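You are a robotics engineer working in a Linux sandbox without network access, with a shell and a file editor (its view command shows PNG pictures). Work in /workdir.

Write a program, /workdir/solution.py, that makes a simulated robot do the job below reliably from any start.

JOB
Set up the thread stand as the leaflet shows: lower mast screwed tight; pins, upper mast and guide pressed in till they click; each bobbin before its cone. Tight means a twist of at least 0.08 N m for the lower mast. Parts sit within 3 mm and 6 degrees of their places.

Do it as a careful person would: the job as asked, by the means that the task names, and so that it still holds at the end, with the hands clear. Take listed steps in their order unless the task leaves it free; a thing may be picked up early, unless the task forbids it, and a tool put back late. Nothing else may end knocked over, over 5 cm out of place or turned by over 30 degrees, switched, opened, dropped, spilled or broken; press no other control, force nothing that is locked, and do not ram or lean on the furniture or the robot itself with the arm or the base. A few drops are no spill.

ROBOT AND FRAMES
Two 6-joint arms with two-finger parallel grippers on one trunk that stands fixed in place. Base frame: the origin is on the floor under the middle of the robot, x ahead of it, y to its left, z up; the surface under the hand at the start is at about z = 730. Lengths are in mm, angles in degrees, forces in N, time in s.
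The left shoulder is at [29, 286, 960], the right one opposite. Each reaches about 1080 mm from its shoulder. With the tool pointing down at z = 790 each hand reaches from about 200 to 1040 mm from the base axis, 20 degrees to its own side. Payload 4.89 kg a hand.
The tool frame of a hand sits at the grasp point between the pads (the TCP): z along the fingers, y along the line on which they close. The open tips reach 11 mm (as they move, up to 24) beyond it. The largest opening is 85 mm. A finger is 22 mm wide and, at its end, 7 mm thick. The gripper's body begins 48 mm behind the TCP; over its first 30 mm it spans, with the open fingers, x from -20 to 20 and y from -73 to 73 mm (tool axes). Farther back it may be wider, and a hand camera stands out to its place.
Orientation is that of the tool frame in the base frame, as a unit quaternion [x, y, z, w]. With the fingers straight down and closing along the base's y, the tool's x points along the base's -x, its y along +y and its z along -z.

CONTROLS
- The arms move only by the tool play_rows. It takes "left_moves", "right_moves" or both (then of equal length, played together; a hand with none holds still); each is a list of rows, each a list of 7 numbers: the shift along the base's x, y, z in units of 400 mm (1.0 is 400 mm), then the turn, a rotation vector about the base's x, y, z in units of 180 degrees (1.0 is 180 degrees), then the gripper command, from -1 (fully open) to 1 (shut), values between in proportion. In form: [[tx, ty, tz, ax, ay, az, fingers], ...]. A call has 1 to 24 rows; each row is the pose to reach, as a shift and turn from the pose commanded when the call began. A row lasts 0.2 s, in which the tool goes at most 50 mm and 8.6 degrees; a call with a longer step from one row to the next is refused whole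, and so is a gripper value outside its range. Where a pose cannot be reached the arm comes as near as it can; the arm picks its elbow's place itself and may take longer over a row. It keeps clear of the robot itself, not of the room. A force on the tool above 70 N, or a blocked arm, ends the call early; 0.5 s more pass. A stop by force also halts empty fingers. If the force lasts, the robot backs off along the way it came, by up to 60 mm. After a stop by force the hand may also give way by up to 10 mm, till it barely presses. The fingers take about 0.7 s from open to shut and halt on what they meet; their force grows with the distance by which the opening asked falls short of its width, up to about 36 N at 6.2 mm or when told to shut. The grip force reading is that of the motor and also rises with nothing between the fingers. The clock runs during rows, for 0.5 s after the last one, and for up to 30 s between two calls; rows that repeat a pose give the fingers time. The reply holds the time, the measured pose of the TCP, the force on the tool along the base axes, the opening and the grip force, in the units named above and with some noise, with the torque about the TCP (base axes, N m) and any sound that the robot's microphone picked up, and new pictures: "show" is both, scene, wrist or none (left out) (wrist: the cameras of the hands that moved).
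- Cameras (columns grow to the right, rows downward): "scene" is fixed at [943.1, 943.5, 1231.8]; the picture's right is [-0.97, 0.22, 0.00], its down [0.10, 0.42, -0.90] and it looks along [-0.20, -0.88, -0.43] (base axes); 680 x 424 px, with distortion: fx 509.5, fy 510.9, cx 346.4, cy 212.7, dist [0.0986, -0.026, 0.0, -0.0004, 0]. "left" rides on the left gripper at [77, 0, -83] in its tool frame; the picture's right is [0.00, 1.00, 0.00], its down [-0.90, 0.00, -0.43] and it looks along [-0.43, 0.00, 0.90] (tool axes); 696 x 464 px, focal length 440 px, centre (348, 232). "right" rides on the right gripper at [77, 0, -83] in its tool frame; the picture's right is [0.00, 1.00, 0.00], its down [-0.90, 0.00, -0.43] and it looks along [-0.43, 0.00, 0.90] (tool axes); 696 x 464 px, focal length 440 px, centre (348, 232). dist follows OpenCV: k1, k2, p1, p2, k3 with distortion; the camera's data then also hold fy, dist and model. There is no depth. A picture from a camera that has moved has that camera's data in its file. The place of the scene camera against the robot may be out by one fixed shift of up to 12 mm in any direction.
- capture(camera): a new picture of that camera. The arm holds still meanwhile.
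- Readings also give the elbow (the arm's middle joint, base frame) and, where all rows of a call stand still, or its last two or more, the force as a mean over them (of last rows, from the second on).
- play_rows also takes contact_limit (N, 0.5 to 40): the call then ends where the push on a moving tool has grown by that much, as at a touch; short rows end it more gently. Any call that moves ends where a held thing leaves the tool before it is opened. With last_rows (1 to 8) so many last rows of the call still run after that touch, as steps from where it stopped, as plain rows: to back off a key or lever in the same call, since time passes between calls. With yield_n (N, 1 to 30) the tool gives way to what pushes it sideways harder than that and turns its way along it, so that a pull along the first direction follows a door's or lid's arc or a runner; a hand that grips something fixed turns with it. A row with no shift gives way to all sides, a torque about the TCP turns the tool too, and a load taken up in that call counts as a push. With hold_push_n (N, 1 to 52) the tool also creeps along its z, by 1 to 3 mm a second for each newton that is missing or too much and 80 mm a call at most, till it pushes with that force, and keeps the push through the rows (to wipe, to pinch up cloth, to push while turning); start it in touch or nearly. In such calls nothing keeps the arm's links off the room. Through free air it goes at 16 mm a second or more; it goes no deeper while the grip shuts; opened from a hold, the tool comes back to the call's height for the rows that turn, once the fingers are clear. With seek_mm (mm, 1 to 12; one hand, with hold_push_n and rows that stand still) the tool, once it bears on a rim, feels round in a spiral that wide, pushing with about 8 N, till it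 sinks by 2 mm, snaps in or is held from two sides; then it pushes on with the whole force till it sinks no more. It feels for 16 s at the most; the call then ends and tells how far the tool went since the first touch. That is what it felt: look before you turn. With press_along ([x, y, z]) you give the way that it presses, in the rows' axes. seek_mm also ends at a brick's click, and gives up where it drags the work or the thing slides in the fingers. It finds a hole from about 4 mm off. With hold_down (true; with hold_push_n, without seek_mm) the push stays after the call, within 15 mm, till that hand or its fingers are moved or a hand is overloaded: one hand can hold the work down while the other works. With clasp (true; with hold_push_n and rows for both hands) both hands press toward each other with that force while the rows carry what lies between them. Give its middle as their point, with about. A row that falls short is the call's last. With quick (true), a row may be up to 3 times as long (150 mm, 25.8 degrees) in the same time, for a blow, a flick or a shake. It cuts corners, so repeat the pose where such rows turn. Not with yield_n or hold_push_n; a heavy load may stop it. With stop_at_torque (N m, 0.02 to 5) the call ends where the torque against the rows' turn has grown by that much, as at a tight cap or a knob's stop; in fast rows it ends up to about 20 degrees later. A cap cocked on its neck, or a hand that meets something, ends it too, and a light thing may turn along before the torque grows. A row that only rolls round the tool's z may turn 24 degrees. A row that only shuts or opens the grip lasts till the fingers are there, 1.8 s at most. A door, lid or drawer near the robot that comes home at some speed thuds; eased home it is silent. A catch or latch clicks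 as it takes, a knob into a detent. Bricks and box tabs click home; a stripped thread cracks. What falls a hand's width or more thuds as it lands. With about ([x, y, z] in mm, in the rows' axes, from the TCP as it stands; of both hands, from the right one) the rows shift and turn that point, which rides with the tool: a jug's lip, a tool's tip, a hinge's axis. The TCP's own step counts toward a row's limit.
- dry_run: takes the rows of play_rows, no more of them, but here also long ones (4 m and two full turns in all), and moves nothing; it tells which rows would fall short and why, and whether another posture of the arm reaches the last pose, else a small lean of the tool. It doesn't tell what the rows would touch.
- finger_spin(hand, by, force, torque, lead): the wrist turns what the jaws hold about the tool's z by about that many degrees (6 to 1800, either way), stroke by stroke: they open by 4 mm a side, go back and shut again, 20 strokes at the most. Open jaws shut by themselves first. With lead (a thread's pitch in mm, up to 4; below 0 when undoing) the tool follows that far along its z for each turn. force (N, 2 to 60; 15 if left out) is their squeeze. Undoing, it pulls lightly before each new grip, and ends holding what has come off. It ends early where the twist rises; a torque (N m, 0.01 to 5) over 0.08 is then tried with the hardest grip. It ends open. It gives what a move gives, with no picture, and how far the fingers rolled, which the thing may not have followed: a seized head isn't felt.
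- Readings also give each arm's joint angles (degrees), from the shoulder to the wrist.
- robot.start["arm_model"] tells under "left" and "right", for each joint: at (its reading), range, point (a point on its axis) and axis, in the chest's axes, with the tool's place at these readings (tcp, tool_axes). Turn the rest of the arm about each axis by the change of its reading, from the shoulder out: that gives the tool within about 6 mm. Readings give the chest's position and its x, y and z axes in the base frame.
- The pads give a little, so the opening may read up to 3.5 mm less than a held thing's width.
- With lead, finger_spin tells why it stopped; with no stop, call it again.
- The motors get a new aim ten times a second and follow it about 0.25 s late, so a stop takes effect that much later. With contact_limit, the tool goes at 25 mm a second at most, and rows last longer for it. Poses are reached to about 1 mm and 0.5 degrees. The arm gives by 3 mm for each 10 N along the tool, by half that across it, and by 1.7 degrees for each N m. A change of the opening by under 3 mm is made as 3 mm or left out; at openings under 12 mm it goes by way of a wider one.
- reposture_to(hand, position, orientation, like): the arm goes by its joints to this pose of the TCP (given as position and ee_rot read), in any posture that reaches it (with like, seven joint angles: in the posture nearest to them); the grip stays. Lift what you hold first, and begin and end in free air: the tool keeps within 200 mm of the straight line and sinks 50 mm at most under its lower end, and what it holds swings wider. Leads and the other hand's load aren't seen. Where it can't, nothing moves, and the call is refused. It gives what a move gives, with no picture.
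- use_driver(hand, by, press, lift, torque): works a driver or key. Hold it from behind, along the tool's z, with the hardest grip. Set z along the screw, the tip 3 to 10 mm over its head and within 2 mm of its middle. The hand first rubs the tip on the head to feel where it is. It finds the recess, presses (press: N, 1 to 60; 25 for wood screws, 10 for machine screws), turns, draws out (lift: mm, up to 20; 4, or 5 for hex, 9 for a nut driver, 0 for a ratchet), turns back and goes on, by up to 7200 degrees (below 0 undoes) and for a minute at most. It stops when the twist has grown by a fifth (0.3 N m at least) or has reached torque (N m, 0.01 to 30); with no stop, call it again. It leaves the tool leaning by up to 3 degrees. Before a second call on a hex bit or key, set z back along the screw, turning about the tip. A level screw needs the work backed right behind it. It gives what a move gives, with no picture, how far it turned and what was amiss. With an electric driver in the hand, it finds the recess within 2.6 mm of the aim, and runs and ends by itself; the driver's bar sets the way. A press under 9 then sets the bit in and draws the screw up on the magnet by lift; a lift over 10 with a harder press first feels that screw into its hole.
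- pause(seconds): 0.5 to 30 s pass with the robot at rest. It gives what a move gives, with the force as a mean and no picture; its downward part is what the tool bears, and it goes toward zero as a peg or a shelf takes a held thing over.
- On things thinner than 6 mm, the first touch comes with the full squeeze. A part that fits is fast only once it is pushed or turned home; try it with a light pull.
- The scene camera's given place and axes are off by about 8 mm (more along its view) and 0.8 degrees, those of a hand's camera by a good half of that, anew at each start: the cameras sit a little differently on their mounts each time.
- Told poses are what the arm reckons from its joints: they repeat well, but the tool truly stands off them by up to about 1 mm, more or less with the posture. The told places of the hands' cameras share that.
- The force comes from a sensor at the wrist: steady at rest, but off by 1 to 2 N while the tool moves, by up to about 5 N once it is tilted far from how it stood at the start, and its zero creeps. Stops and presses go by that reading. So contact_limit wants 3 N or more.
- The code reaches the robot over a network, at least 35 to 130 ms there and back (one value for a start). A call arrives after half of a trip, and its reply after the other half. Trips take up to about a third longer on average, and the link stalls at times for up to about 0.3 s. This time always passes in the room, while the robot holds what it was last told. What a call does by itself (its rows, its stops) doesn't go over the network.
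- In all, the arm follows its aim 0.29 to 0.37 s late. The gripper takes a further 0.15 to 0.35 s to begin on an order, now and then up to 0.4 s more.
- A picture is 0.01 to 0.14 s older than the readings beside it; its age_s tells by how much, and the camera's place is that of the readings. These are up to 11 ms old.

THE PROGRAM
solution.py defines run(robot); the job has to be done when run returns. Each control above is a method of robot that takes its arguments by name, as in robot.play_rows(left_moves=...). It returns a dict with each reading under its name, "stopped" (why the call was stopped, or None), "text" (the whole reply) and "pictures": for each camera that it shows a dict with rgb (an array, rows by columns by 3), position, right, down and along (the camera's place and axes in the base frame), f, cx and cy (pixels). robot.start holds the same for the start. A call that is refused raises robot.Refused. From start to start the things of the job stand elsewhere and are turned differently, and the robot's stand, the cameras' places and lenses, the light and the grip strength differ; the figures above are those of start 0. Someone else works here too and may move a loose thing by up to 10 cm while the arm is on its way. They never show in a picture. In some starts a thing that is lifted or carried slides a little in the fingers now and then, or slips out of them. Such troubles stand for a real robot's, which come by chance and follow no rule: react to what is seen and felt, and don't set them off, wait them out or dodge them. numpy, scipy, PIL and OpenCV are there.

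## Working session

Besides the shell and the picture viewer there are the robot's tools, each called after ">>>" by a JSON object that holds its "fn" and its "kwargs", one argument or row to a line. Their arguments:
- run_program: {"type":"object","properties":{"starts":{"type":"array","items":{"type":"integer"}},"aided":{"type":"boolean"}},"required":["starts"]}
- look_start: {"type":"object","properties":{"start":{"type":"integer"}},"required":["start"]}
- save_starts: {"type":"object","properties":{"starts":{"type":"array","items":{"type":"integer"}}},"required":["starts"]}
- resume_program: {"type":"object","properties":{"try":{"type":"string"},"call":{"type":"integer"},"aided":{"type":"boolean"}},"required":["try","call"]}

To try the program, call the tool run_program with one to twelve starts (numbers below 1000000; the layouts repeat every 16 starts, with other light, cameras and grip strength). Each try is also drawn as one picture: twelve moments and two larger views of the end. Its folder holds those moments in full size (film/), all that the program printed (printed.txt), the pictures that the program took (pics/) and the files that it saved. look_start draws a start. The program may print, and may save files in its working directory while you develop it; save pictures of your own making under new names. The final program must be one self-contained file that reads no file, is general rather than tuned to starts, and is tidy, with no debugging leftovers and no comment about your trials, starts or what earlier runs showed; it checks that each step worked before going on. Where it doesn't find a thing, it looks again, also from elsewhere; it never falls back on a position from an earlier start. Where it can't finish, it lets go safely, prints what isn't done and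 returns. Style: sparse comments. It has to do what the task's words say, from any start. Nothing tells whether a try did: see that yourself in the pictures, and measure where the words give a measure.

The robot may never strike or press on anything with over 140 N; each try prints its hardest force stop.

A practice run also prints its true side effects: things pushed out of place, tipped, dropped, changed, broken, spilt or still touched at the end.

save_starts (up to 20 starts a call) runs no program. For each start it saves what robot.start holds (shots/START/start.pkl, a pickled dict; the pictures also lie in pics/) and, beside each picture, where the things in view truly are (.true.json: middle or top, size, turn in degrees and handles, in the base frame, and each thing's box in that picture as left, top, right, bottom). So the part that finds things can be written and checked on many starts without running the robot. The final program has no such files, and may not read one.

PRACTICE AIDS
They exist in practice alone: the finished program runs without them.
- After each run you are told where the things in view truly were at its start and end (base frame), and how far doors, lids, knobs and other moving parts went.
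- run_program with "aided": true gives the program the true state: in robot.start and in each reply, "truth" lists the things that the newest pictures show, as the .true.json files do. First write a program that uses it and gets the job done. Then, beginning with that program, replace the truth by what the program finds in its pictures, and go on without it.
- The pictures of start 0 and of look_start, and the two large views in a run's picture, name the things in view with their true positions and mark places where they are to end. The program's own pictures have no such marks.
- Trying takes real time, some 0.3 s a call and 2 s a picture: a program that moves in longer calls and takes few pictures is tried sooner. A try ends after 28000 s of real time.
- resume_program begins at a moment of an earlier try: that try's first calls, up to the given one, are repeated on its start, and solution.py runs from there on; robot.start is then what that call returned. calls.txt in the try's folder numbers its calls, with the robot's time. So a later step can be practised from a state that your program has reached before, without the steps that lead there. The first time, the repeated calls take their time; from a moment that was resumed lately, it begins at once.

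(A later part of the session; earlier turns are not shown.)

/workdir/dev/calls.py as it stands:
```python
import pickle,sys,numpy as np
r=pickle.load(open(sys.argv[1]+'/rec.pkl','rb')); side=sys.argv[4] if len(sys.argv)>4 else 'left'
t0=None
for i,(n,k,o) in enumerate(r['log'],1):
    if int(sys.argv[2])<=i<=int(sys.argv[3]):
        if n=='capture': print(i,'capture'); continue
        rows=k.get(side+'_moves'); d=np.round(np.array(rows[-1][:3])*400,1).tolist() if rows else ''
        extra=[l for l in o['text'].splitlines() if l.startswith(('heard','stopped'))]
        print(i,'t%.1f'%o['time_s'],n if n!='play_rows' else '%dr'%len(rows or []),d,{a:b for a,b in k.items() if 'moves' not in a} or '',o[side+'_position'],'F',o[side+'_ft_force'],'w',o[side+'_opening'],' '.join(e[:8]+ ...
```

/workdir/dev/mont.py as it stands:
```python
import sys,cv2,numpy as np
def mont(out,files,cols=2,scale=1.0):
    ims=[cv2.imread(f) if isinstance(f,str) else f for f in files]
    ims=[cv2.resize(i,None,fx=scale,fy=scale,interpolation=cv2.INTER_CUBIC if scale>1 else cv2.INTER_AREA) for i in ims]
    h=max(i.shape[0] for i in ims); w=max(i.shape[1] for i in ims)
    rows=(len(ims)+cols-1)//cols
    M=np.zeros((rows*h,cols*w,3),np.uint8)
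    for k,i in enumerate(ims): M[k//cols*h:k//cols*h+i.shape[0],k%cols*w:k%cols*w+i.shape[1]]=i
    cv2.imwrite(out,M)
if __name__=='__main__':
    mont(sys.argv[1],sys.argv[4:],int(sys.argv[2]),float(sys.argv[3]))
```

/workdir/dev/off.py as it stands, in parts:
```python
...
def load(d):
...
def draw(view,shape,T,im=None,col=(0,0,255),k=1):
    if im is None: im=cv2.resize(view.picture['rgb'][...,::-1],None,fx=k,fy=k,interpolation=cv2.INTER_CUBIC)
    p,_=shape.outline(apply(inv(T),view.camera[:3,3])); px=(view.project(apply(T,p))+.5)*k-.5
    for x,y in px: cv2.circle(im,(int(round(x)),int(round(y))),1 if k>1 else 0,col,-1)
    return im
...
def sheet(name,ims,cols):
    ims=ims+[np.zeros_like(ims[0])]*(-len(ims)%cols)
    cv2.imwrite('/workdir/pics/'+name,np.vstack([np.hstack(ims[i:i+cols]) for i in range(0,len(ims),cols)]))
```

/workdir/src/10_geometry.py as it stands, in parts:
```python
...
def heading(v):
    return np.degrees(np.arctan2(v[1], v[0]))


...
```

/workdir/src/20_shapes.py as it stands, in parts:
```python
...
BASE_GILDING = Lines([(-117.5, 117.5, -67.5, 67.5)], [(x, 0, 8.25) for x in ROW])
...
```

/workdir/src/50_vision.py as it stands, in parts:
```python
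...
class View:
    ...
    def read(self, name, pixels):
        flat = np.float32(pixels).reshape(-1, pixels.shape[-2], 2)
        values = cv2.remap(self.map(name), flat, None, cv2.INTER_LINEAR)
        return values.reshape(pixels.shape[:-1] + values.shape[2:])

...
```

>>> {"fn": "run_program", "kwargs": {
  "starts": [114,115,116,117,119,120]
}}

```text
start 114: the program ran to its end; ended at 374 s after 132 calls; force stops 0; side effects: none; picture: runs/031_start114/film.png
truly, at the start (base frame, mm): stand base middle [425.0, 550.0, 754.0], turned -90.0 degrees; cone holder middle [375.0, 739.0, 759.0], turned -35.0 degrees; red thread cone middle [295.0, 570.0, 786.0], turned 152.0 degrees; spool cap middle [508.0, 352.0, 749.0], turned 105.0 degrees; red wound bobbin middle [551.0, 428.0, 745.0], turned -41.0 degrees; cone holder middle [331.0, 876.0, 759.0], turned -34.0 degrees; cream thread cone middle [444.0, 896.0, 786.0], turned -135.0 degrees; spool cap middle [662.0, 268.0, 740.0], turned 4.0 degrees; cream wound bobbin middle [555.0, 500.0, 745.0], turned -90.0 degrees; cone holder middle [296.0, 676.0, 759.0], turned 94.0 degrees; teal thread cone middle [490.0, 756.0, 786.0], turned 8.0 degrees; teal wound bobbin middle [471.0, 699.0, 745.0], turned -149.0 degrees; spool pin middle [565.0, 855.0, 802.0], turned -90.0 degrees; spool pin middle [565.0, 800.0, 802.0], turned -90.0 degrees; spool pin middle [565.0, 745.0, 802.0], turned -90.0 degrees; lower mast middle [560.0, 275.0, 789.0], turned -90.0 degrees
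truly, at the end (base frame, mm): stand base middle [425.0, 550.0, 754.0], turned -90.0 degrees; cone holder middle [375.0, 739.0, 759.0], turned -35.0 degrees; red thread cone middle [295.0, 570.0, 786.0], turned 152.0 degrees; spool cap middle [508.0, 352.0, 749.0], turned 105.0 degrees; red wound bobbin middle [551.0, 428.0, 745.0], turned -41.0 degrees; cone holder middle [331.0, 876.0, 759.0], turned -34.0 degrees; cream thread cone middle [444.0, 896.0, 786.0], turned -135.0 degrees; spool cap middle [662.0, 268.0, 740.0], turned 4.0 degrees; cream wound bobbin middle [555.0, 500.0, 745.0], turned -90.0 degrees; cone holder middle [296.0, 676.0, 759.0], turned 94.0 degrees; teal thread cone middle [490.0, 756.0, 786.0], turned 8.0 degrees; teal wound bobbin middle [471.0, 699.0, 745.0], turned -149.0 degrees; spool pin middle [547.0, 840.0, 743.0], turned -127.0 degrees; spool pin middle [425.0, 630.0, 806.0], turned -90.0 degrees; spool pin middle [425.0, 550.0, 806.0], turned -91.0 degrees; lower mast middle [479.0, 550.0, 805.0], turned -60.0 degrees
calib left 14 0.94 [423.9 549.9 754.7] -89.9
mat [  0.2  25.3 -16. ]
plan lower mast left cost 0 tilt 0 tip 70.0 [v14 c32] close 0.87 [-0.3  0.4 -0. ] 0.0 grip 14.1/14.0 32N
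 [v15 c37]DROPS {8, 16, 3}
 [v16 c39] hand 0.84 0.84 [-0.1  0.  -0.1] -0.1   stand 0.98 [-0.1 -0.2 -0.1]  sunk 8.4 [0.1 0.4]  left 3.8 [1.3, -0.7, -0.6] [v17 c46] close 0.87 [ 0.2 -0.1 -0.9] 0.0 grip 14.1/14.0 32N
  spin 930.0 None [478.8 550.6 849.1]
  spin 47.0 the twist at the wrist rose to the torque asked for [477.9 548.5 849.1]
 [v18 c55] seat 0.89 [0.4 0.1 0. ]  OK t 198
plan pin left cost 0 tilt 0 tip 102.0 [v19 c57] close 0.85 [-0.  -0.2 -0.2] 0.1 grip 8.1/8.0 32N
 [v20 c62] [v21 c64] hand 0.90 0.90 [-0.1  0.  -0.2] 0.0   stand 0.98 [ 0.   0.  -0.1]  sunk 1.3 [-0.3  0.2]  sunk 6.3 [0.5 0. ]  left 5.7 [-0.2, -1.1, 5.4]  push left -4.3 True [-2.2, -0.1, 20.1] [v22 c73] seat 0.88 [-1.4  0.5 -0. ]  OK t 233
plan pin left cost 0 tilt 0 tip 102.0 [v23 c75] close 0.90 [ 0.1 -0.3 -0.1] 0.1 grip 8.1/8.0 32N
 [v24 c80] [v25 c82] hand 0.91 0.91 [-0.   0.1 -0. ] 0.1   stand 0.97 [-0.   0.1 -0. ]  sunk 5.8 [ 0.2 -0.5]  left 6.2 [0.8, 0.1, -1.4]  push left -2.2 True [-0.7, -0.5, 19.9] [v26 c89] seat 0.88 [-1.3 -0.3 -0. ]  OK t 261
plan pin left cost 0 tilt 0 tip 102.0 [v27 c91] close 0.91 [-0.3  0.1 -0.2] 0.1 grip 8.1/8.0 32N
 [v28 c96] DROP pin [-241.  148.   51.]
pin: dropped on purpose
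 [v29 c102] [v30 c104] [v31 c106]  spot pin 0.7 [-286.  104.    0.] 91
pin: there is no way to take it
 [v32 c108] [v33 c110] [v34 c112]pin: there is no way to take it
 [v35 c114] [v36 c116] [v37 c118]pin: there is no way to take it
 [v38 c120] [v39 c122] [v40 c124]pin: there is no way to take it
 [v41 c126] [v42 c128] [v43 c130]pin: there is no way to take it
SKIP the pin could not be fitted
Stopped: the pin could not be fitted. Not done: pin, cone holder, cone holder, cone holder, red cone, cream cone, teal cone, cap, cap, cap, red bobbin, cream bobbin, teal bobbin, upper mast, guide
real 689 s, cpu 66 s

start 115: the program ran to its end; ended at 653 s after 263 calls; force stops 0; side effects: ts red is still touched; ts holder2 is still touched; ts lower is still touched; ts pin1 is still touched; picture: runs/031_start115/film.png
truly, at the start (base frame, mm): stand base middle [747.0, 93.0, 754.0], turned -134.0 degrees; cone holder middle [856.0, 241.0, 759.0], turned -134.0 degrees; red thread cone middle [540.0, -291.0, 786.0], turned -169.0 degrees; spool cap middle [679.0, -140.0, 749.0], turned 174.0 degrees; red wound bobbin middle [978.0, 171.0, 745.0], turned 49.0 degrees; cone holder middle [665.0, 227.0, 756.0], turned -69.0 degrees; cream thread cone middle [953.0, 392.0, 786.0], turned 167.0 degrees; spool cap middle [650.0, -265.0, 749.0], turned -173.0 degrees; cream wound bobbin middle [745.0, -74.0, 745.0], turned -129.0 degrees; cone holder middle [881.0, 310.0, 759.0], turned -143.0 degrees; teal thread cone middle [940.0, 206.0, 786.0], turned -134.0 degrees; spool cap middle [576.0, 93.0, 749.0], turned -53.0 degrees; teal wound bobbin middle [848.0, 10.0, 745.0], turned -134.0 degrees; spool pin middle [1060.0, 215.0, 802.0],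 turned -134.0 degrees; spool pin middle [1022.0, 176.0, 802.0], turned -134.0 degrees; spool pin middle [984.0, 136.0, 802.0], turned -134.0 degrees
truly, at the end (base frame, mm): stand base middle [748.0, 93.0, 754.0], turned -134.0 degrees; cone holder middle [748.0, 92.0, 776.0], turned -73.0 degrees; red thread cone middle [809.0, 148.0, 845.0], turned -127.0 degrees; red wound bobbin middle [978.0, 171.0, 745.0], turned 49.0 degrees; cone holder middle [692.0, 36.0, 775.0], turned 7.0 degrees; cream thread cone middle [953.0, 392.0, 786.0], turned 167.0 degrees; spool cap middle [650.0, -265.0, 749.0], turned -173.0 degrees; cone holder middle [804.0, 159.0, 780.0], turned -142.0 degrees; teal thread cone middle [940.0, 206.0, 786.0], turned -134.0 degrees; spool cap middle [576.0, 93.0, 749.0], turned -53.0 degrees; teal wound bobbin middle [848.0, 10.0, 745.0], turned -134.0 degrees; spool pin middle [692.0, 36.0, 806.0], turned -148.0 degrees; spool pin middle [748.0, 90.0, 806.0], turned -148.0 degrees; spool pin middle [804.0, 166.0, 805.0], turned -132.0 degrees; lower mast middle [786.0, 56.0, 805.0], turned -155.0 degrees; upper mast middle [608.0, -231.0, 797.0], turned -134.0 degrees
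1 [-0.4  0.7 -0.1] 0.0   stand 0.57 [-0.   0.1  0. ] [v47 c156]  stand 0.97 [ 0.1 -0.1 -0. ] [v48 c158] hand 0.83 0.83 [-0.   0.1  0.2] 0.0   lean 0.85 [ 1.1  0.3 -0. ]  sunk 7.6 [ 0.  -0.1]  left 0.5 [-0.2, -0.5, 1.6] [v49 c165] seat 0.82 [-0.4  0.6 -0.1]  OK t 423
plan cone holder left cost 0 tilt 30 tip 23.1 [v50 c167] close 0.89 [ 0.5  0.4 -0.3] 0.0 grip 26.5/26.4 41N
 [v51 c172] [v52 c174] hand 0.83 0.83 [-0.8  0.5 -0.3] -0.0   stand 0.82 [-0.1  0.1 -0. ]  lean 0.80 [ 0.9  0.1 -0. ]  sunk 7.8 [ 0.3 -0.3]  left 0.6 [-0.4, 0.1, 1.7] [v53 c181] seat 0.74 [-0.5  0.5  0.1]  OK t 459
plan cone holder left cost 0 tilt 30 tip 23.1 [v54 c183] close 0.88 [ 0.1 -0.4 -0.6] 0.3 grip 25.9/26.4 40N
 [v55 c188] [v56 c190] hand 0.81 0.81 [ 0.2  0.6 -0.6] 0.2   stand 0.92 [-0.4  0.2 -0.1]  lean 0.81 [0.6 0.5 0. ]  sunk 7.4 [-0.4 -0.5]  left 0.4 [0.1, -0.3, 1.3] [v57 c197] seat 0.74 [-0.7  0.6  0.1]  OK t 497
plan red cone left cost 0 tilt 10 tip 58.2 [v58 c200] close 0.71 [ 0.8  0.5 -0.2] 0.0 grip 42.9/43.3 41N
 [v59 c205] DROP red cone [255.  65. 155.]
  !! 207 heard: thud
red cone: dropped on purpose
 [v60 c211] [v61 c213] [v62 c215]  GONE cap 0.36 [219.  85.   0.]
  spot cap 0.75 [191.  90.  11.] 0
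  spot red cone 0.72 [202. 132.  22.] 93
plan red cone left cost 0 tilt 90 tip 70.0 [v63 c218] close 0.78 [-1.5  1.5  4.6] 2.2 grip 42.9/43.3 40N
 [v64 c223] [v65 c225] hand 0.44 0.80 [-2.8  0.9  3.3] 0.7 SLID  left -1.5 [0.0, -0.1, 0.7]plan red cone left cost 0 tilt 75 tip 66.9 [v66 c231] close 0.82 [1.2 0.4 1.1] 0.3 grip 42.1/43.3 40N
 [v67 c236] [v68 c239] hand 0.59 0.70 [-0.2  0.9  1. ] -1.3 SLID  stand 0.00 [0. 0. 0.] [v69 c241]  stand 0.00 [0. 0. 0.]  stand 0.66 [ 0.3 -0.2  0. ]red cone: it can't be put there with this grip
red cone: it can't be put there with this grip
 [v70 c245]  GONE cream bobbin 0.41 [120.  90.   0.]
 hand 0.72 0.72 [-0.1  0.   0.3] 0.4 red cone: the left arm fell short of its pose (None)
red cone: it can't be put there with this grip
red cone: it can't be put there with this grip
SKIP the red cone could not be fitted
 [v71 c252] hand 0.26 0.50 [-3.4 -0.8 -1.1] -0.0 SLIDStopped: the left arm fell short of its pose (None). Not done: red cone, cream cone, teal cone, cap, cap, cap, red bobbin, cream bobbin, teal bobbin, upper mast, guide
Trying again: the left arm fell short of its pose (None)
Trying again: the left arm fell short of its pose (None)
The hand could not be withdrawn: the left arm fell short of its pose (None)
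real 1228 s, cpu 116 s

start 116: the program ran to its end; ended at 545 s after 199 calls; force stops 0; side effects: none; picture: runs/031_start116/film.png
truly, at the start (base frame, mm): stand base middle [375.0, 600.0, 754.0], turned -90.0 degrees; cone holder middle [350.0, 782.0, 759.0], turned -90.0 degrees; red thread cone middle [655.0, 318.0, 777.0], turned -55.0 degrees; spool cap middle [261.0, 694.0, 749.0], turned 151.0 degrees; red wound bobbin middle [544.0, 519.0, 745.0], turned -162.0 degrees; cone holder middle [285.0, 932.0, 759.0], turned -19.0 degrees; cream thread cone middle [407.0, 936.0, 786.0], turned 161.0 degrees; spool cap middle [572.0, 259.0, 746.0], turned 104.0 degrees; cream wound bobbin middle [477.0, 473.0, 745.0], turned -133.0 degrees; cone holder middle [261.0, 838.0, 759.0], turned 48.0 degrees; teal thread cone middle [456.0, 799.0, 786.0], turned -93.0 degrees; spool cap middle [210.0, 537.0, 740.0], turned 75.0 degrees; teal wound bobbin middle [505.0, 610.0, 745.0], turned -90.0 degrees; spool pin middle [515.0, 905.0, 802.0], turned -90.0 degrees; spool pin middle [515.0, 850.0, 802.0], turned -90.0 degrees; spool pin middle [515.0, 795.0, 802.0], turned -90.0 degrees
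truly, at the end (base frame, mm): stand base middle [375.0, 602.0, 754.0], turned -90.0 degrees; cone holder middle [350.0, 784.0, 759.0], turned -90.0 degrees; red thread cone middle [655.0, 318.0, 777.0], turned -55.0 degrees; spool cap middle [261.0, 696.0, 749.0], turned 151.0 degrees; red wound bobbin middle [544.0, 521.0, 745.0], turned -162.0 degrees; cone holder middle [285.0, 934.0, 759.0], turned -19.0 degrees; cream thread cone middle [407.0, 938.0, 786.0], turned 161.0 degrees; spool cap middle [573.0, 260.0, 746.0], turned 105.0 degrees; cream wound bobbin middle [477.0, 475.0, 745.0], turned -133.0 degrees; cone holder middle [261.0, 840.0, 759.0], turned 48.0 degrees; teal thread cone middle [456.0, 801.0, 786.0], turned -93.0 degrees; spool cap middle [210.0, 537.0, 740.0], turned 75.0 degrees; teal wound bobbin middle [505.0, 612.0, 745.0], turned -90.0 degrees; spool pin middle [375.0, 683.0, 806.0], turned -90.0 degrees; spool pin middle [375.0, 602.0, 806.0], turned -90.0 degrees; spool pin middle [346.0, 744.0, 754.0], turned -134.0 degrees
4. 255.  51.] 0
  spot upper mast 0.83 [331.  99.  62.] 0
plan lower mast left cost 0 tilt 0 tip 70.0 [v22 c48] close 0.84 [ 0.2  0.5 -0.2] 0.0 grip 13.9/14.0 28N
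 [v23 c53]DROPS {1, 17, 7}
 [v24 c55] hand 0.80 0.80 [-0.2  0.3  0. ] 0.1   stand 0.97 [-0.4 -0.  -0.2]  sunk 7.2 [0.3 0.8]  left 4.0 [-0.2, 0.4, 0.4] [v25 c62] close 0.87 [ 0.1 -0.2  0.3] 0.5 grip 13.9/14.0 28N
  spin 930.0 None [428.7 600.  849.2]
  spin 46.0 the twist at the wrist rose to the torque asked for [428.8 600.5 849.2]
 [v26 c71] seat 0.85 [1.3 0.  0. ]  OK t 233
plan pin left cost 0 tilt 0 tip 102.0 [v27 c73] close 0.86 [ 0.   0.  -0.2] 0.0 grip 7.9/8.0 28N
 [v28 c78] DROP pin [-79. -16.  28.]
pin: dropped on purpose
 [v29 c84] [v30 c86] seat 0.45 [-0.2 -3.3  0. ] [v31 c88] [v32 c90] [v33 c92] [v34 c94] [v35 c96] [v36 c98] [v37 c100] [v38 c102] [v39 c104] [v40 c106] [v41 c108]  spot pin 0.84 [426. -71.   4.] 86
plan pin left cost 0 tilt 0 tip 102.0 [v42 c111] close 0.86 [ 0.1  0.2 -0.1] 0.1 grip 7.9/8.0 28N
 [v43 c116] [v44 c118] hand 0.70 0.70 [-0.2  0.2 -0.1] -0.0   stand 0.91 [ 0.4 -0.5 -0. ]  sunk 6.0 [-0.   0.4]  left 6.0 [-0.5, 0.8, 0.0]  push left -3.3 True [-1.0, 0.9, 20.5] [v45 c125] seat 0.74 [-2.6  0.3 -0. ]  OK t 338
plan pin left cost 0 tilt 0 tip 102.0 [v46 c127] close 0.88 [ 0.2  0.2 -0.1] 0.0 grip 7.9/8.0 28N
 [v47 c132] [v48 c134] hand 0.80 0.80 [-0.3  0.1 -0.2] -0.1   stand 0.96 [ 0.2  0.2 -0. ]  sunk 6.1 [-0.4 -0.2]  left 5.9 [0.0, -0.2, 4.9]  push left -4.8 True [-0.7, 0.4, 19.9] [v49 c141] seat 0.70 [-1.2  0.6 -0. ]  OK t 367
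plan pin left cost 0 tilt 60 tip 113.0 [v50 c143] close 0.65 [-0.8 -0.6  3.7] 2.4 grip 7.6/8.0 27N
pin: it slipped out of the fingers
 [v51 c151] [v52 c153] [v53 c155] [v54 c158] [v55 c160] [v56 c162] [v57 c164] [v58 c166] [v59 c168] [v60 c170] [v61 c172]  spot pin 0.66 [-125.  -45.   17.] 93
plan pin left cost 0 tilt -90 tip 68.0 [v62 c174] close 0.51 [-6.1 -4.5 -2.2] 1.8pin: it is not where it was
 [v63 c176] [v64 c178] [v65 c180]  spot pin 0.86 [-428.  -89.   -5.] 90
pin: there is no way to take it
 [v66 c182] [v67 c184] [v68 c186]pin: there is no way to take it
 [v69 c188] [v70 c190] [v71 c192]pin: there is no way to take it
 [v72 c194] [v73 c196] [v74 c198]pin: there is no way to take it
SKIP the pin could not be fitted
Stopped: the pin could not be fitted. Not done: pin, cone holder, cone holder, cone holder, red cone, cream cone, teal cone, cap, cap, cap, red bobbin, cream bobbin, teal bobbin, upper mast, guide
real 887 s, cpu 138 s

start 117: the program ran to its end; ended at 1232 s after 556 calls; force stops 0; side effects: none; picture: runs/031_start117/film.png
truly, at the start (base frame, mm): stand base middle [760.0, 88.0, 754.0], turned -135.0 degrees; cone holder middle [876.0, 224.0, 759.0], turned 65.0 degrees; red thread cone middle [567.0, 89.0, 786.0], turned -135.0 degrees; spool cap middle [650.0, -128.0, 749.0], turned -62.0 degrees; red wound bobbin middle [902.0, 46.0, 745.0], turned -135.0 degrees; cone holder middle [919.0, 382.0, 759.0], turned -134.0 degrees; cream thread cone middle [1048.0, 335.0, 786.0], turned -140.0 degrees; spool cap middle [707.0, 244.0, 746.0], turned -32.0 degrees; cream wound bobbin middle [769.0, -84.0, 745.0], turned 161.0 degrees; cone holder middle [814.0, 358.0, 756.0], turned 10.0 degrees; teal thread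 cone middle [955.0, 198.0, 786.0], turned -135.0 degrees; spool cap middle [722.0, -122.0, 749.0], turned 166.0 degrees; teal wound bobbin middle [859.0, 3.0, 745.0], turned -135.0 degrees; spool pin middle [1075.0, 205.0, 802.0], turned -135.0 degrees; spool pin middle [1036.0, 166.0, 802.0], turned -135.0 degrees; spool pin middle [997.0, 127.0, 802.0], turned -135.0 degrees
truly, at the end (base frame, mm): stand base middle [761.0, 88.0, 754.0], turned -135.0 degrees; cone holder middle [817.0, 145.0, 775.0], turned 65.0 degrees; red thread cone middle [818.0, 144.0, 806.0], turned -120.0 degrees; spool cap middle [817.0, 144.0, 864.0], turned -32.0 degrees; red wound bobbin middle [781.0, 181.0, 761.0], turned 150.0 degrees; cone holder middle [704.0, 32.0, 775.0], turned -104.0 degrees; cream thread cone middle [1000.0, 195.0, 762.0], turned 10.0 degrees; spool cap middle [761.0, 87.0, 862.0], turned -49.0 degrees; cream wound bobbin middle [724.0, 125.0, 761.0], turned 162.0 degrees; cone holder middle [761.0, 88.0, 775.0], turned 83.0 degrees; teal thread cone middle [704.0, 32.0, 806.0], turned -136.0 degrees; spool cap middle [705.0, 31.0, 864.0], turned -178.0 degrees; teal wound bobbin middle [668.0, 68.0, 761.0], turned -149.0 degrees; spool pin middle [761.0, 88.0, 806.0], turned -150.0 degrees; lower mast middle [799.0, 50.0, 805.0], turned -26.0 degrees; upper mast middle [799.0, 50.0, 893.0], turned -104.0 degrees
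29N
 [v158 c431] [v159 c433] hand 0.94 0.94 [-0.2  0.1 -0.2] 0.1   stand 1.00 [ 0.2  0.3 -0.1]  lean 0.92 [-0.9  1.9 -0. ]  sunk 7.3 [-0.   0.4]  left -0.8 [0.4, -0.2, 0.6] [v160 c440] seat 0.89 [-0.9 -0.3 -0. ]  OK t 996
plan cap left cost 0 tilt 0 tip 6.0 [v161 c442] close 0.89 [-0.3 -0.4 -0.2] 0.0 grip 16.7/16.8 28N
 [v162 c447] [v163 c449] hand 0.88 0.88 [-0.2  0.1 -0.3] -0.0   stand 0.96 [ 0.1 -0.1 -0. ]  lean 0.91 [-0.3  1.7 -0. ]  sunk 7.6 [0.  0.6]  left 0.4 [0.2, 0.0, 0.5] [v164 c456] seat 0.82 [-0.8  0.6  0. ]  OK t 1023
plan red bobbin left cost 0 tilt 20 tip 5.5 [v165 c458] close 0.97 [-0.3 -0.2 -0.2] 0.0 grip 20.1/19.5 29N
 [v166 c463] [v167 c466] hand 0.90 0.90 [ 0.  -0.  -0.1] -0.2   stand 0.95 [-0.1 -0.3  0.1]  sunk 8.5 [-0.3 -0.3]  left 0.1 [0.7, -1.3, 0.5] [v168 c472] seat 0.92 [-0.1 -0.2  0.1]  OK t 1056
plan cream bobbin left cost 0 tilt 20 tip 5.5 [v169 c474] close 0.90 [-0.4 -0.1  0.1] 0.0 grip 20.1/19.5 29N
 [v170 c479] [v171 c481] hand 0.92 0.92 [-0.2  0.  -0.2] -0.2   stand 0.98 [0.1 0.3 0.2]  sunk 8.2 [0.  0.2]  left 0.1 [0.6, -0.9, 1.0] [v172 c487] seat 0.92 [ 0.  -0.4  0.1]  OK t 1090
plan teal bobbin left cost 0 tilt 10 tip 4.5 [v173 c489] close 0.88 [-0.4 -0.1 -0. ] 0.0 grip 20.5/19.5 29N
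 [v174 c494] [v175 c496] hand 0.88 0.88 [ 0.   0.  -0.2] -0.1   stand 0.99 [ 0.1 -0.1  0.1]  sunk 8.0 [ 0.3 -0. ]  left 0.2 [0.7, -1.1, 0.6] [v176 c502] seat 0.91 [-0.1 -0.3  0.1]  OK t 1123
plan upper mast left cost 0 tilt 10 tip 80.2 [v177 c504] close 0.90 [-0.1 -0.1  0.3] 0.0 grip 9.9/10.0 29N
 [v178 c509] [v179 c511] hand 0.86 0.86 [-0.2  0.  -0.2] -0.1   stand 1.00 [-0.2  0.6 -0. ]  sunk 1.5 [ 0.2 -0.3]  sunk 8.2 [-0.2  0.4]  left 10.8 [-0.7, -1.9, -1.1]  push left -0.5 True [-3.0, -0.7, 0.8] [v180 c519] seat 0.83 [ 0.  -0.7  0. ]  OK t 1156
plan guide left cost 0 tilt 10 tip 7.6 [v181 c522] close 0.84 [-0.   0.   0.2] 0.0 grip 16.1/16.0 29N
 [v182 c527] DROP guide [307. -34. 216.]
  !! 529 heard: thud
guide: dropped on purpose
 [v183 c533] [v184 c535] [v185 c537]  spot guide 0.86 [303. -48.   6.] 0
plan guide left cost 0 tilt 10 tip 7.6 [v186 c539] close 0.87 [-0.5 -0.2  0.1] 0.0 grip 16.1/16.0 29N
 [v187 c544] [v188 c547] hand 0.82 0.82 [-0.1  0.1 -0. ] -0.1   stand 0.93 [-0.3 -0.5 -0.1]  lean 0.84 [-0.5  0.8 -0. ]  sunk 8.6 [ 0.2 -0.2]  left 3.4 [0.6, -0.4, -1.0] [v189 c550] hand 0.82 0.82 [ 0.   0.1 -0. ] -0.1   square 0.3  push left -1.1 True [-0.8, 0.8, 24.3] [v190 c555] seat 0.81 [-0.4 -0.7 -0. ]  OK t 1225
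real 2155 s, cpu 252 s

start 119: the program ran to its end; ended at 828 s after 329 calls; force stops 0; side effects: none; picture: runs/031_start119/film.png
truly, at the start (base frame, mm): stand base middle [425.0, 550.0, 754.0], turned -90.0 degrees; cone holder middle [388.0, 745.0, 759.0], turned -104.0 degrees; red thread cone middle [342.0, 263.0, 786.0], turned -125.0 degrees; spool cap middle [505.0, 352.0, 749.0], turned -62.0 degrees; red wound bobbin middle [581.0, 457.0, 745.0], turned 137.0 degrees; cone holder middle [595.0, 950.0, 759.0], turned 15.0 degrees; cream thread cone middle [305.0, 720.0, 786.0], turned 164.0 degrees; spool cap middle [294.0, 351.0, 749.0], turned 65.0 degrees; cream wound bobbin middle [555.0, 500.0, 745.0], turned -90.0 degrees; cone holder middle [680.0, 818.0, 750.0], turned -117.0 degrees; teal thread cone middle [485.0, 765.0, 786.0], turned -90.0 degrees; spool cap middle [570.0, 163.0, 749.0], turned -62.0 degrees; teal wound bobbin middle [555.0, 560.0, 745.0], turned -90.0 degrees; spool pin middle [565.0, 855.0, 802.0], turned -90.0 degrees; spool pin middle [565.0, 800.0, 802.0], turned -90.0 degrees; spool pin middle [565.0, 745.0, 802.0], turned -90.0 degrees
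truly, at the end (base frame, mm): stand base middle [425.0, 557.0, 754.0], turned -89.0 degrees; cone holder middle [388.0, 745.0, 759.0], turned -104.0 degrees; red thread cone middle [342.0, 263.0, 786.0], turned -125.0 degrees; spool cap middle [505.0, 352.0, 749.0], turned -62.0 degrees; red wound bobbin middle [581.0, 457.0, 745.0], turned 137.0 degrees; cone holder middle [595.0, 950.0, 759.0], turned 15.0 degrees; cream thread cone middle [305.0, 720.0, 786.0], turned 164.0 degrees; spool cap middle [294.0, 351.0, 749.0], turned 65.0 degrees; cream wound bobbin middle [555.0, 500.0, 745.0], turned -90.0 degrees; cone holder middle [680.0, 818.0, 750.0], turned -117.0 degrees; teal thread cone middle [485.0, 765.0, 786.0], turned -90.0 degrees; spool cap middle [570.0, 163.0, 749.0], turned -62.0 degrees; teal wound bobbin middle [555.0, 560.0, 745.0], turned -90.0 degrees; spool pin middle [424.0, 637.0, 806.0], turned -90.0 degrees; spool pin middle [425.0, 557.0, 806.0], turned -105.0 degrees; spool pin middle [442.0, 712.0, 764.0], turned -106.0 degrees
0.   6.9 -0.2]  sunk 6.2 [-0.   0.1]  left 5.8 [-0.5, -0.5, 5.3]  push left -0.9 True [-0.8, -0.5, 1.9] [v47 c134] seat 0.84 [-3.2  0.5 -0. ]  OK t 347
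plan pin left cost 0 tilt -90 tip 112.0 [v48 c136] close 0.78 [-6.4  3.6  2.4] 0.9 grip 0.0/8.0 33N
  !! 141 stopped in row 1 (left hand): the held thing left the tool; the commanded pose is now the measured one
pin: the fingers didn't close on it
 [v49 c145] [v50 c147] [v51 c149] [v52 c151] [v53 c153] [v54 c155] [v55 c157] [v56 c159] [v57 c161] [v58 c163] [v59 c165]  spot pin 0.69 [115. -42.  20.] 90
plan pin left cost 0 tilt -90 tip 112.0 [v60 c167] close 0.63 [-1.4 -6.4 -0.1] 0.0 grip 0.0/8.0 34N
pin: the fingers didn't close on it
 [v61 c176] [v62 c178] [v63 c180] [v64 c182] [v65 c184] [v66 c186] [v67 c188] [v68 c190] [v69 c192] [v70 c194] [v71 c196] [v72 c198] [v73 c200] [v74 c202] [v75 c204] [v76 c206] [v77 c208] [v78 c210] [v79 c212]  spot pin 0.63 [-195.  114.   70.] 0
plan pin left cost 0 tilt 0 tip 102.0 [v80 c215] close 0.53 [-0.1 -0.2  0. ] 0.0 grip 0.0/8.0 34N
pin: the fingers didn't close on it
 [v81 c222] [v82 c224] [v83 c226] [v84 c228] [v85 c230] [v86 c232] [v87 c234] [v88 c236] [v89 c238] [v90 c240] [v91 c242]  spot pin 0.79 [-134.  -12.    9.] 92
plan pin left cost 0 tilt 0 tip 102.0 [v92 c244]  GONE pin 0.48 [-133.  -82.   11.]
 close 0.91 [ 0.1  0.1 -0.3] 0.0 grip 7.9/8.0 44N
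 [v93 c249] [v94 c251] hand 0.85 0.85 [-0.2 -0.1 -0.2] 0.0   stand 0.94 [ 0.   0.3 -0. ]  sunk 1.7 [0.5 0.5]  sunk 5.9 [0.3 0.6]  left 6.1 [-0.5, -0.5, -1.9]  push left -0.4 True [-0.8, 0.1, 1.6] [v95 c259] seat 0.83 [-2.   0.4 -0. ]  OK t 598
 [v96 c261] [v97 c263] [v98 c265] [v99 c267] [v100 c269] [v101 c271] [v102 c273] [v103 c275] [v104 c277] [v105 c279] [v106 c281] [v107 c283] [v108 c285] [v109 c287] [v110 c289] [v111 c291] [v112 c293] [v113 c295] [v114 c297]  spot pin 0.62 [-134.  -13.    4.] 90
pin: there is no way to take it
 [v115 c299] [v116 c301] [v117 c303]pin: there is no way to take it
 [v118 c305] [v119 c307] [v120 c309]pin: there is no way to take it
 [v121 c311] [v122 c313] [v123 c315]pin: there is no way to take it
 [v124 c317] [v125 c319] [v126 c321]pin: there is no way to take it
 [v127 c323] [v128 c325] [v129 c327]pin: there is no way to take it
SKIP the pin could not be fitted
Stopped: the pin could not be fitted. Not done: pin, cone holder, cone holder, cone holder, red cone, cream cone, teal cone, cap, cap, cap, red bobbin, cream bobbin, teal bobbin, upper mast, guide
real 1228 s, cpu 240 s

start 120: the program ran to its end; ended at 362 s after 130 calls; force stops 0; side effects: none; picture: runs/031_start120/film.png
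truly, at the start (base frame, mm): stand base middle [725.0, 53.0, 754.0], turned -135.0 degrees; cone holder middle [836.0, 199.0, 759.0], turned -135.0 degrees; red thread cone middle [682.0, -204.0, 786.0], turned -43.0 degrees; spool cap middle [498.0, -258.0, 749.0], turned 134.0 degrees; red wound bobbin middle [753.0, -138.0, 745.0], turned -179.0 degrees; cone holder middle [973.0, 225.0, 759.0], turned 108.0 degrees; cream thread cone middle [1040.0, 277.0, 786.0], turned -9.0 degrees; spool cap middle [680.0, 162.0, 749.0], turned 24.0 degrees; cream wound bobbin middle [731.0, -93.0, 745.0], turned -64.0 degrees; cone holder middle [770.0, 315.0, 756.0], turned 156.0 degrees; teal thread cone middle [908.0, 133.0, 786.0], turned 60.0 degrees; spool cap middle [437.0, -168.0, 749.0], turned -169.0 degrees; teal wound bobbin middle [824.0, -32.0, 745.0], turned -135.0 degrees; spool pin middle [1039.0, 169.0, 802.0], turned -135.0 degrees; spool pin middle [1001.0, 131.0, 802.0], turned -135.0 degrees; spool pin middle [962.0, 92.0, 802.0], turned -135.0 degrees
truly, at the end (base frame, mm): stand base middle [725.0, 53.0, 754.0], turned -135.0 degrees; cone holder middle [836.0, 199.0, 759.0], turned -135.0 degrees; red thread cone middle [682.0, -205.0, 786.0], turned -43.0 degrees; spool cap middle [498.0, -258.0, 749.0], turned 134.0 degrees; red wound bobbin middle [753.0, -138.0, 745.0], turned -179.0 degrees; cone holder middle [973.0, 225.0, 759.0], turned 108.0 degrees; cream thread cone middle [1039.0, 277.0, 786.0], turned -9.0 degrees; spool cap middle [680.0, 162.0, 749.0], turned 24.0 degrees; cream wound bobbin middle [731.0, -94.0, 745.0], turned -64.0 degrees; cone holder middle [770.0, 315.0, 756.0], turned 156.0 degrees; teal thread cone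 middle [908.0, 133.0, 786.0], turned 60.0 degrees; spool cap middle [437.0, -168.0, 749.0], turned -169.0 degrees; teal wound bobbin middle [824.0, -32.0, 745.0], turned -135.0 degrees; spool pin middle [946.0, 107.0, 743.0], turned -83.0 degrees; spool pin middle [725.0, 52.0, 806.0], turned -150.0 degrees; spool pin middle [781.0, 109.0, 806.0], turned -135.0 degrees
calib left 14 0.95 [725.3  52.7 754.7] -134.98
mat [ 42.2  25.8 -15.9]
  spot pin 0.7 [-237.  115.   70.] 0
plan lower mast left cost 0 tilt 10 tip 70.2 [v14 c31] close 0.87 [-0.4  0.1 -0.1] 0.0 grip 14.0/14.0 29N
 [v15 c36]DROPS {17, 3, 7}
 [v16 c38] hand 0.80 0.80 [-0.3 -0.1 -0.2] -0.1   stand 0.97 [-0.5  0.  -0.1]  sunk 7.7 [0.7 0.1]  left 4.2 [0.3, -1.0, -2.3] [v17 c45] close 0.85 [ 0.6 -0.1  0.3] 0.4 grip 14.0/14.0 29N
  spin 940.0 None [763.8  14.5 848.8]
  spin 54.0 the twist at the wrist rose to the torque asked for [763.   14.6 848.9]
 [v18 c54] seat 0.81 [-0.   0.6  0.1]  OK t 195
plan pin left cost 0 tilt 30 tip 103.3 [v19 c56] close 0.92 [-0.2 -0.2 -0.1] 0.0 grip 8.1/8.0 28N
 [v20 c61] [v21 c63] hand 0.83 0.83 [-0.1 -0.1 -0.1] 0.0   stand 0.99 [ 0.6 -0.5  0. ]  sunk 0.8 [-0.1 -0.2]  sunk 5.8 [-0.1  0. ]  left 6.2 [1.3, -2.0, 7.3]  push left -0.1 True [-0.1, -1.3, 23.7] [v22 c72] seat 0.75 [ 0.7 -1.4  0.1]  OK t 226
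plan pin left cost 0 tilt 30 tip 103.3 [v23 c74] close 0.92 [-0.1 -0.4  0. ] 0.0 grip 8.1/8.0 29N
 [v24 c79] [v25 c81] hand 0.85 0.85 [-0.2 -0.1 -0.1] -0.2   stand 0.98 [0.  0.3 0.1]  sunk 5.3 [ 0.4 -0.3]  left 6.7 [1.0, -1.1, 0.1]  push left -0.0 True [-0.9, -0.8, 22.1] [v26 c88] seat 0.78 [ 0.4  1.1 -0.1]  OK t 256
plan pin left cost 0 tilt 40 tip 104.3 [v27 c90] close 0.91 [-0.2 -0.4 -0. ] 0.0 grip 8.1/8.0 28N
 [v28 c95] DROP pin [-206.   49.  151.]
  !! 97 heard: thud
pin: dropped on purpose
 [v29 c101] [v30 c103] [v31 c105]  spot pin 0.89 [-470.    1.   -4.] 90
pin: there is no way to take it
 [v32 c107] [v33 c109] [v34 c111]pin: there is no way to take it
 [v35 c113] [v36 c115] [v37 c117]pin: there is no way to take it
 [v38 c119] [v39 c121] [v40 c123]pin: there is no way to take it
 [v41 c125] [v42 c127] [v43 c129]pin: there is no way to take it
SKIP the pin could not be fitted
Stopped: the pin could not be fitted. Not done: pin, cone holder, cone holder, cone holder, red cone, cream cone, teal cone, cap, cap, cap, red bobbin, cream bobbin, teal bobbin, upper mast, guide
real 714 s, cpu 68 s
```

```bash
cd /workdir
python3 dev/calls.py runs/031_start115 224 263 | cut -c1-200; head -c 2500 runs/031_start115/printed.txt
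```

```text
224 t573.4 19r [-132.8, 26.7, -22.0]  [592.7, -132.5, 779.4] F [-0.1, -0.4, -0.2] w 42.9 
225 capture
226 t575.9 4r [-40.1, -17.2, -1.2]  [552.3, -150.3, 778.0] F [0.2, -0.1, 0.0] w 42.9 
227 t578.2 9r [0.0, 0.0, -9.9] {'contact_limit': 4} [552.3, -149.9, 770.9] F [0.0, -0.1, 0.7] w 42.4 stopped ..as far along as the tool got
228 t579.5 1r [0.0, 0.0, 0.0]  [552.3, -149.9, 770.9] F [0.2, -0.6, 0.9] w 58.3 
229 t581.7 8r [-0.4, -7.4, 69.6]  [552.0, -157.2, 840.6] F [0.3, -0.2, 0.2] w 58.3 
230 t583.5 4r [0.9, -23.7, -8.9]  [552.8, -181.3, 831.9] F [0.9, -0.4, 0.3] w 58.3 
231 capture
232 t584.7 2r [0.9, 6.1, -13.1]  [553.3, -175.1, 819.1] F [0.5, -1.0, 0.8] w 58.3 
233 t588.1 14r [0.8, 20.5, -51.3] {'contact_limit': 6} [554.9, -154.5, 767.4] F [0.1, -0.8, 0.5] w 58.3 
234 t590.3 1r [0.0, 0.0, 0.0]  [554.7, -154.6, 767.8] F [-0.1, -0.1, 0.6] w 42.1 
235 t592.6 8r [0.0, 0.0, 30.0] {'contact_limit': 9} [554.7, -154.4, 797.4] F [0.4, 0.1, -1.0] w 42.1 
236 capture
237 t602.6 24r [238.9, 349.2, 175.0]  [792.8, 194.5, 973.3] F [0.0, -0.5, -1.7] w 42.1 
238 t604.1 4r [0.0, -0.0, -21.6]  [793.1, 194.7, 950.9] F [-0.2, 0.2, -1.8] w 42.1 
239 capture
240 t610.2 22r [-22.2, -11.6, 139.6]  [771.2, 183.5, 1090.8] F [0.2, -0.9, -1.3] w 42.1 
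241 capture
242 t612.4 3r [0.0, 0.0, 10.0] {'contact_limit': 12} [771.5, 183.4, 1100.2] F [-0.4, -0.5, -0.1] w 42.1 
243 t613.7 3r [0.0, 0.0, 10.0] {'contact_limit': 12} [771.5, 182.3, 1110.3] F [-0.3, -0.4, 0.2] w 42.1 
244 t620.0 23r [-13.3, -3.0, -289.0]  [756.9, 180.8, 827.4] F [2.2, 0.0, 13.7] w 42.1 
245 capture
246 t622.4 3r [1.3, -19.6, -10.0]  [760.6, 166.6, 826.4] F [7.1, 14.0, 33.1] w 42.9 
247 t623.2 1r [2.4, 5.4, 9.0]  [761.8, 167.2, 826.3] F [4.6, 2.8, 12.8] w 42.9 
248 t624.5 3r [0.0, 0.0, 10.0] {'contact_limit': 12} [761.4, 166.6, 831.0] F [-0.4, 1.5, -1.7] w 42.9 
249 t625.4 1r [0.8, 0.0, -5.4]  [762.6, 167.1, 826.8] F [1.5, 3.7, 2.5] w 42.9 
250 t626.7 3r [0.0, 0.0, 10.0] {'contact_limit': 12} [762.2, 165.9, 834.6] F [-0.3, 0.3, -2.2] w 42.9 
251 t628.9 3r [-3.3, 14.6, -19.6]  [757.1, 180.2, 824.9] F [-3.0, -1.3, 22.4] w 42.9 
252 capture
253 t631.3 3r [1.8, -18.5, -11.3]  [762.7, 166.0, 821.6] F [5.1, 8.0, 41.8] w 43.5 
254 t632.2 1r [3.8, 4.3, 8.0]  [764.2, 166.8, 821.7] F [-0.7, 0.1, 24.6] w 43.5 
255 t634.1 6r [0.0, 0.0, 20.0] {'contact_limit': 12} [764.7, 166.3, 832.3] F [0.5, 0.1, -2.1] w 43.5 
256 t640.5 24r [43.6, -22.7, 4.9]  [808.3, 138.4, 846.2] F [-0.8, -12.6, 15.6] w 42.9 
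257 t642.8 5r [0.0, 0.0, -67.3]  [808.0, 132.8, 791.7] F [-3.2, -20.5, 38.4] w 39.2 
258 t643.7 1r [1.7, -10.5, 12.5]  [808.7, 131.7, 791.3] F [-6.5, -2.1, 18.3] w 39.2 
259 t645.6 6r [0.0, 0.0, 20.0] {'contact_limit': 12} [809.1, 131.8, 801.8] F [0.0, -3.7, -1.6] w 39.7 
260 t648.1 4r [-1.7, 10.5, -32.5]  [807.9, 133.5, 791.9] F [-3.8, -20.5, 39.0] w 39.2 
261 t649.0 1r [1.6, -9.8, 12.7]  [808.8, 131.4, 791.6] F [-5.7, -3.0, 17.3] w 38.9 
262 t650.9 6r [0.0, 0.0, 20.0] {'contact_limit': 12} [809.1, 132.4, 801.3] F [-0.5, -3.7, -0.9] w 39.2 
263 t653.1 4r [-1.6, 9.8, -32.7]  [807.9, 133.3, 791.5] F [-4.2, -19.5, 37.9] w 38.9 
calib left 14 0.87 [747.3  91.8 754.4] -134.03
mat [  1.7  25.  -16. ]
  spot guide 0.71 [ 286. -123.    6.] 0
  spot cream cone 0.71 [-359.  -88.   59.] 0
  spot cream bobbin 0.68 [120.  90.   6.] 0
  spot cone holder 0.67 [ -40. -176.   14.] 18
 [v14 c31] [v15 c34] [v16 c36] [v17 c38] [v18 c40] [v19 c42] [v20 c44] [v21 c46]  spot red cone 0.72 [418.  95.  59.] 0
plan lower mast left cost 0 tilt 10 tip 70.2 [v22 c49] close 0.82 [ 0.8  0.4 -0.1] 0.0 grip 14.0/14.0 41N
 [v23 c54]DROPS {0, 17, 7}
 DROP lower mast [200.  95.  55.]
lower mast: dropped on purpose
 [v24 c60] [v25 c62] [v26 c64]  GONE cap 0.35 [213.  88.  -0.]
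  spot cap 0.82 [219.  85.  11.] 0
  spot lower mast 0.8 [169. 115.  12.] 93
plan lower mast left cost 0 tilt 75 tip 82.5 [v27 c67] close 0.71 [-0.2  1.3 -0.1] 0.0 grip 13.5/14.0 40N
 [v28 c73] [v29 c75] hand 0.69 0.83 [18.6  0.4  5.8] 0.7 SLID  stand 0.91 [-0.7  0.  -0.1]  sunk 7.2 [ 0.4 -0.4]  left 0.1 [0.1, 0.6, -2.0] [v30 c82] close 0.80 [0.8 0.4 0.6] 0.5 grip 13.5/14.0 40N
  spin 930.0 None [786.8  54.4 850.3]
  spin 19.0 the twist at the wrist rose to the torque asked for [787.1  54.3 850.5]
 [v31 c91] seat 0.77 [-0.5  0.   0.1]  OK t 283
plan pin left cost 0 tilt 30 tip 103.3 [v32 c93] close 0.84 [-0.   0.8  0. ] 0.0 grip 8.1/8.0 41N
 [v33 c98] [v34 c100] hand 0.78 0.78 [0.2 0.6 0.3] -0.2   stand 0.98 [ 0.5  0.2 -0. ]  sunk 5.9 [ 0.5 -0.1]  left 6.1 [0.2, 0.4, 4.3]  push left -0.3 True [-1.8, 0.3, 20.3] [v35 c107] seat 0.63 [0.4 0.7 0. ]  OK t 310
plan pin left cost 0 tilt 30 tip 103.3 [v36 c109] close 0.83 [-0.1  0.5 -0.1] 0.0 grip 8.1/8.0 41N
 [v37 c114] [v38 c116] hand 0.67 0.67 [0.3 0.3 0.3] -0.2   stand 0.73 [ 0.1 -0.1 -0.1]  sunk 1.2 [ 0.9 -0.1]  sunk 1.3 [-0.3  0.1]  sunk 5.6 [0. 0.]  left 6.4 [0.4, -0.3, -1.6]  push left 0.0 True [-2.3, 0.6, 20.2] [v39 c127] seat 0.70 [ 0.4  0.4 -0.1]  OK t 344
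plan pin left cost 0 tilt 40 tip 104.3 [v40 c129] close 0.83 [-0.3  0.8 -0.1] 0.0 grip 8.1/8.0 41N
 [v41 c134] [v42 c137] hand 0.62 0.62 [-0.1  0.2  0.1] -0.3   stand 0.90 [-0.2 -0.2  0.1]  sunk 6.5 [0.8 0.1]  left 5.5 [0.0, -0.3, 4.3]  push left -0.6 True [-1.9, 1.0, 23.7] [v43 c144] seat 0.67 [-0.7 -0.3  0. ]  OK t 378
plan cone holder left cost 0 tilt 30 tip 23.1 [v44 c147] close 0.79 [ 0.3  0.7 -0.2] 0.0 grip 25.7/26.4 41N
 [v45 c152] [v46 c154] hand 0.81 0.81 [-0.4  0.7 -0.1] 0.0   stand 0.57 [-0.   0.1  0. ] [v47 c156]  stand 0.97 [ 0.1 -0.1 -0. ] [v48 c158] hand 0.83 0.83 [-0.   0.1  0.2] 0.0   lean 0.85 [ 1.1  0.3 -0. ]  sunk 7
```

View /workdir/runs/031_start115/film.png

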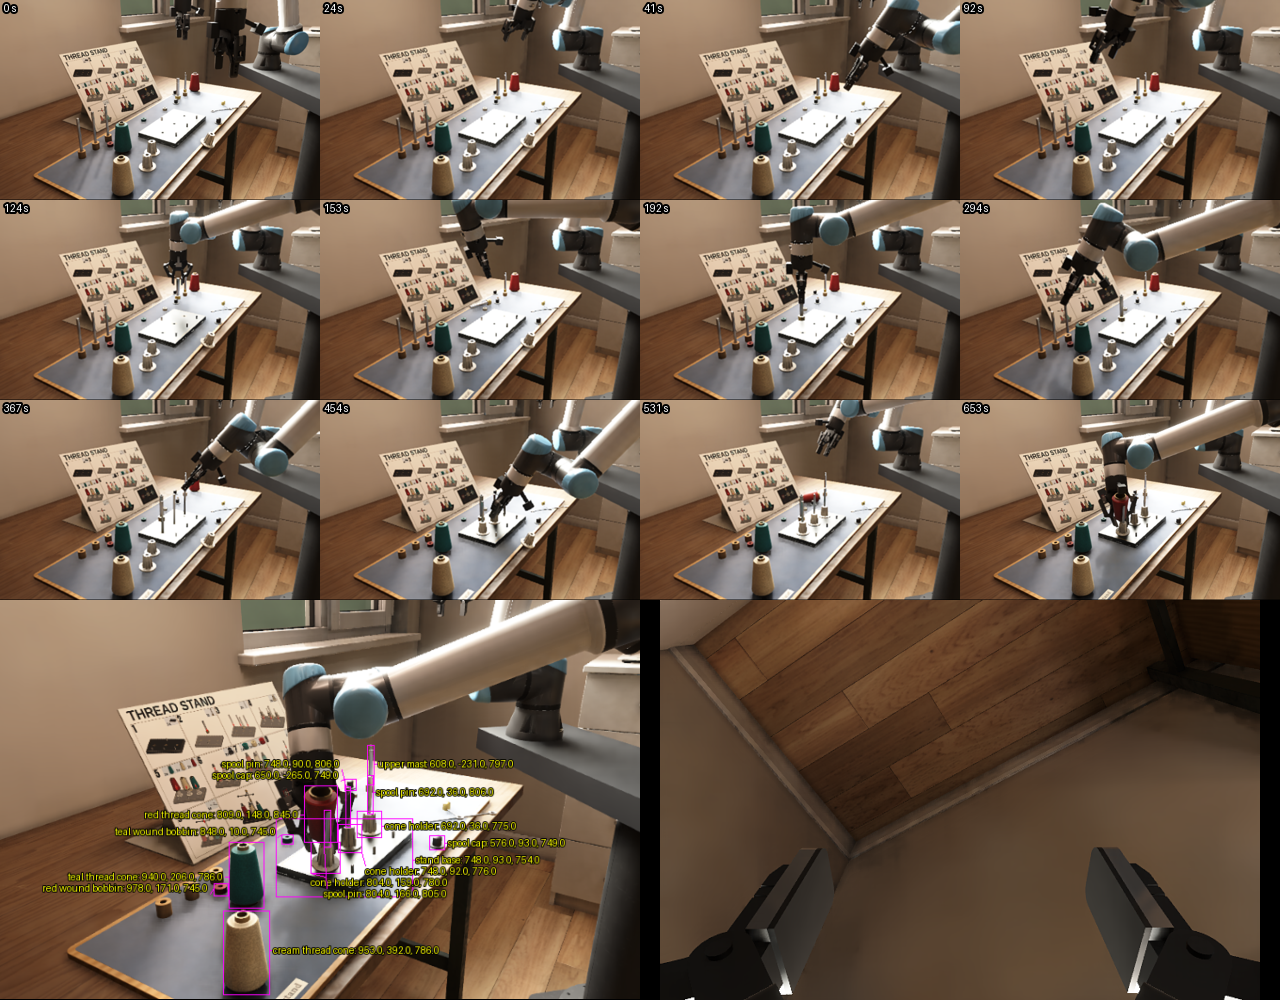

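```bash
cd /workdir; cat > /tmp/a.py <<'E'
exec(open('/workdir/dev/off.py').read())
j,V,r=load('runs/031_start115')
for i in (68,69,70): print(i,V[i].rec['stand'][:3,3].round(1),heading(V[i].rec['stand'][:3,0]))
ims=[]
for i in (68,69):
    im=draw(V[i],BASE_GILDING,V[68].rec['stand'],col=(0,255,0)); draw(V[i],BASE_GILDING,V[70].rec['stand'],im); ims.append(im)
sheet('a.png',ims,2)
E
python3 /tmp/a.py
```

```text
68 [746.6  92.  754.2] -133.99297179532385
69 [746.6  92.  754.2] -133.99297179532385
70 [921.5 112.8 754.2] -133.99735090764267
```

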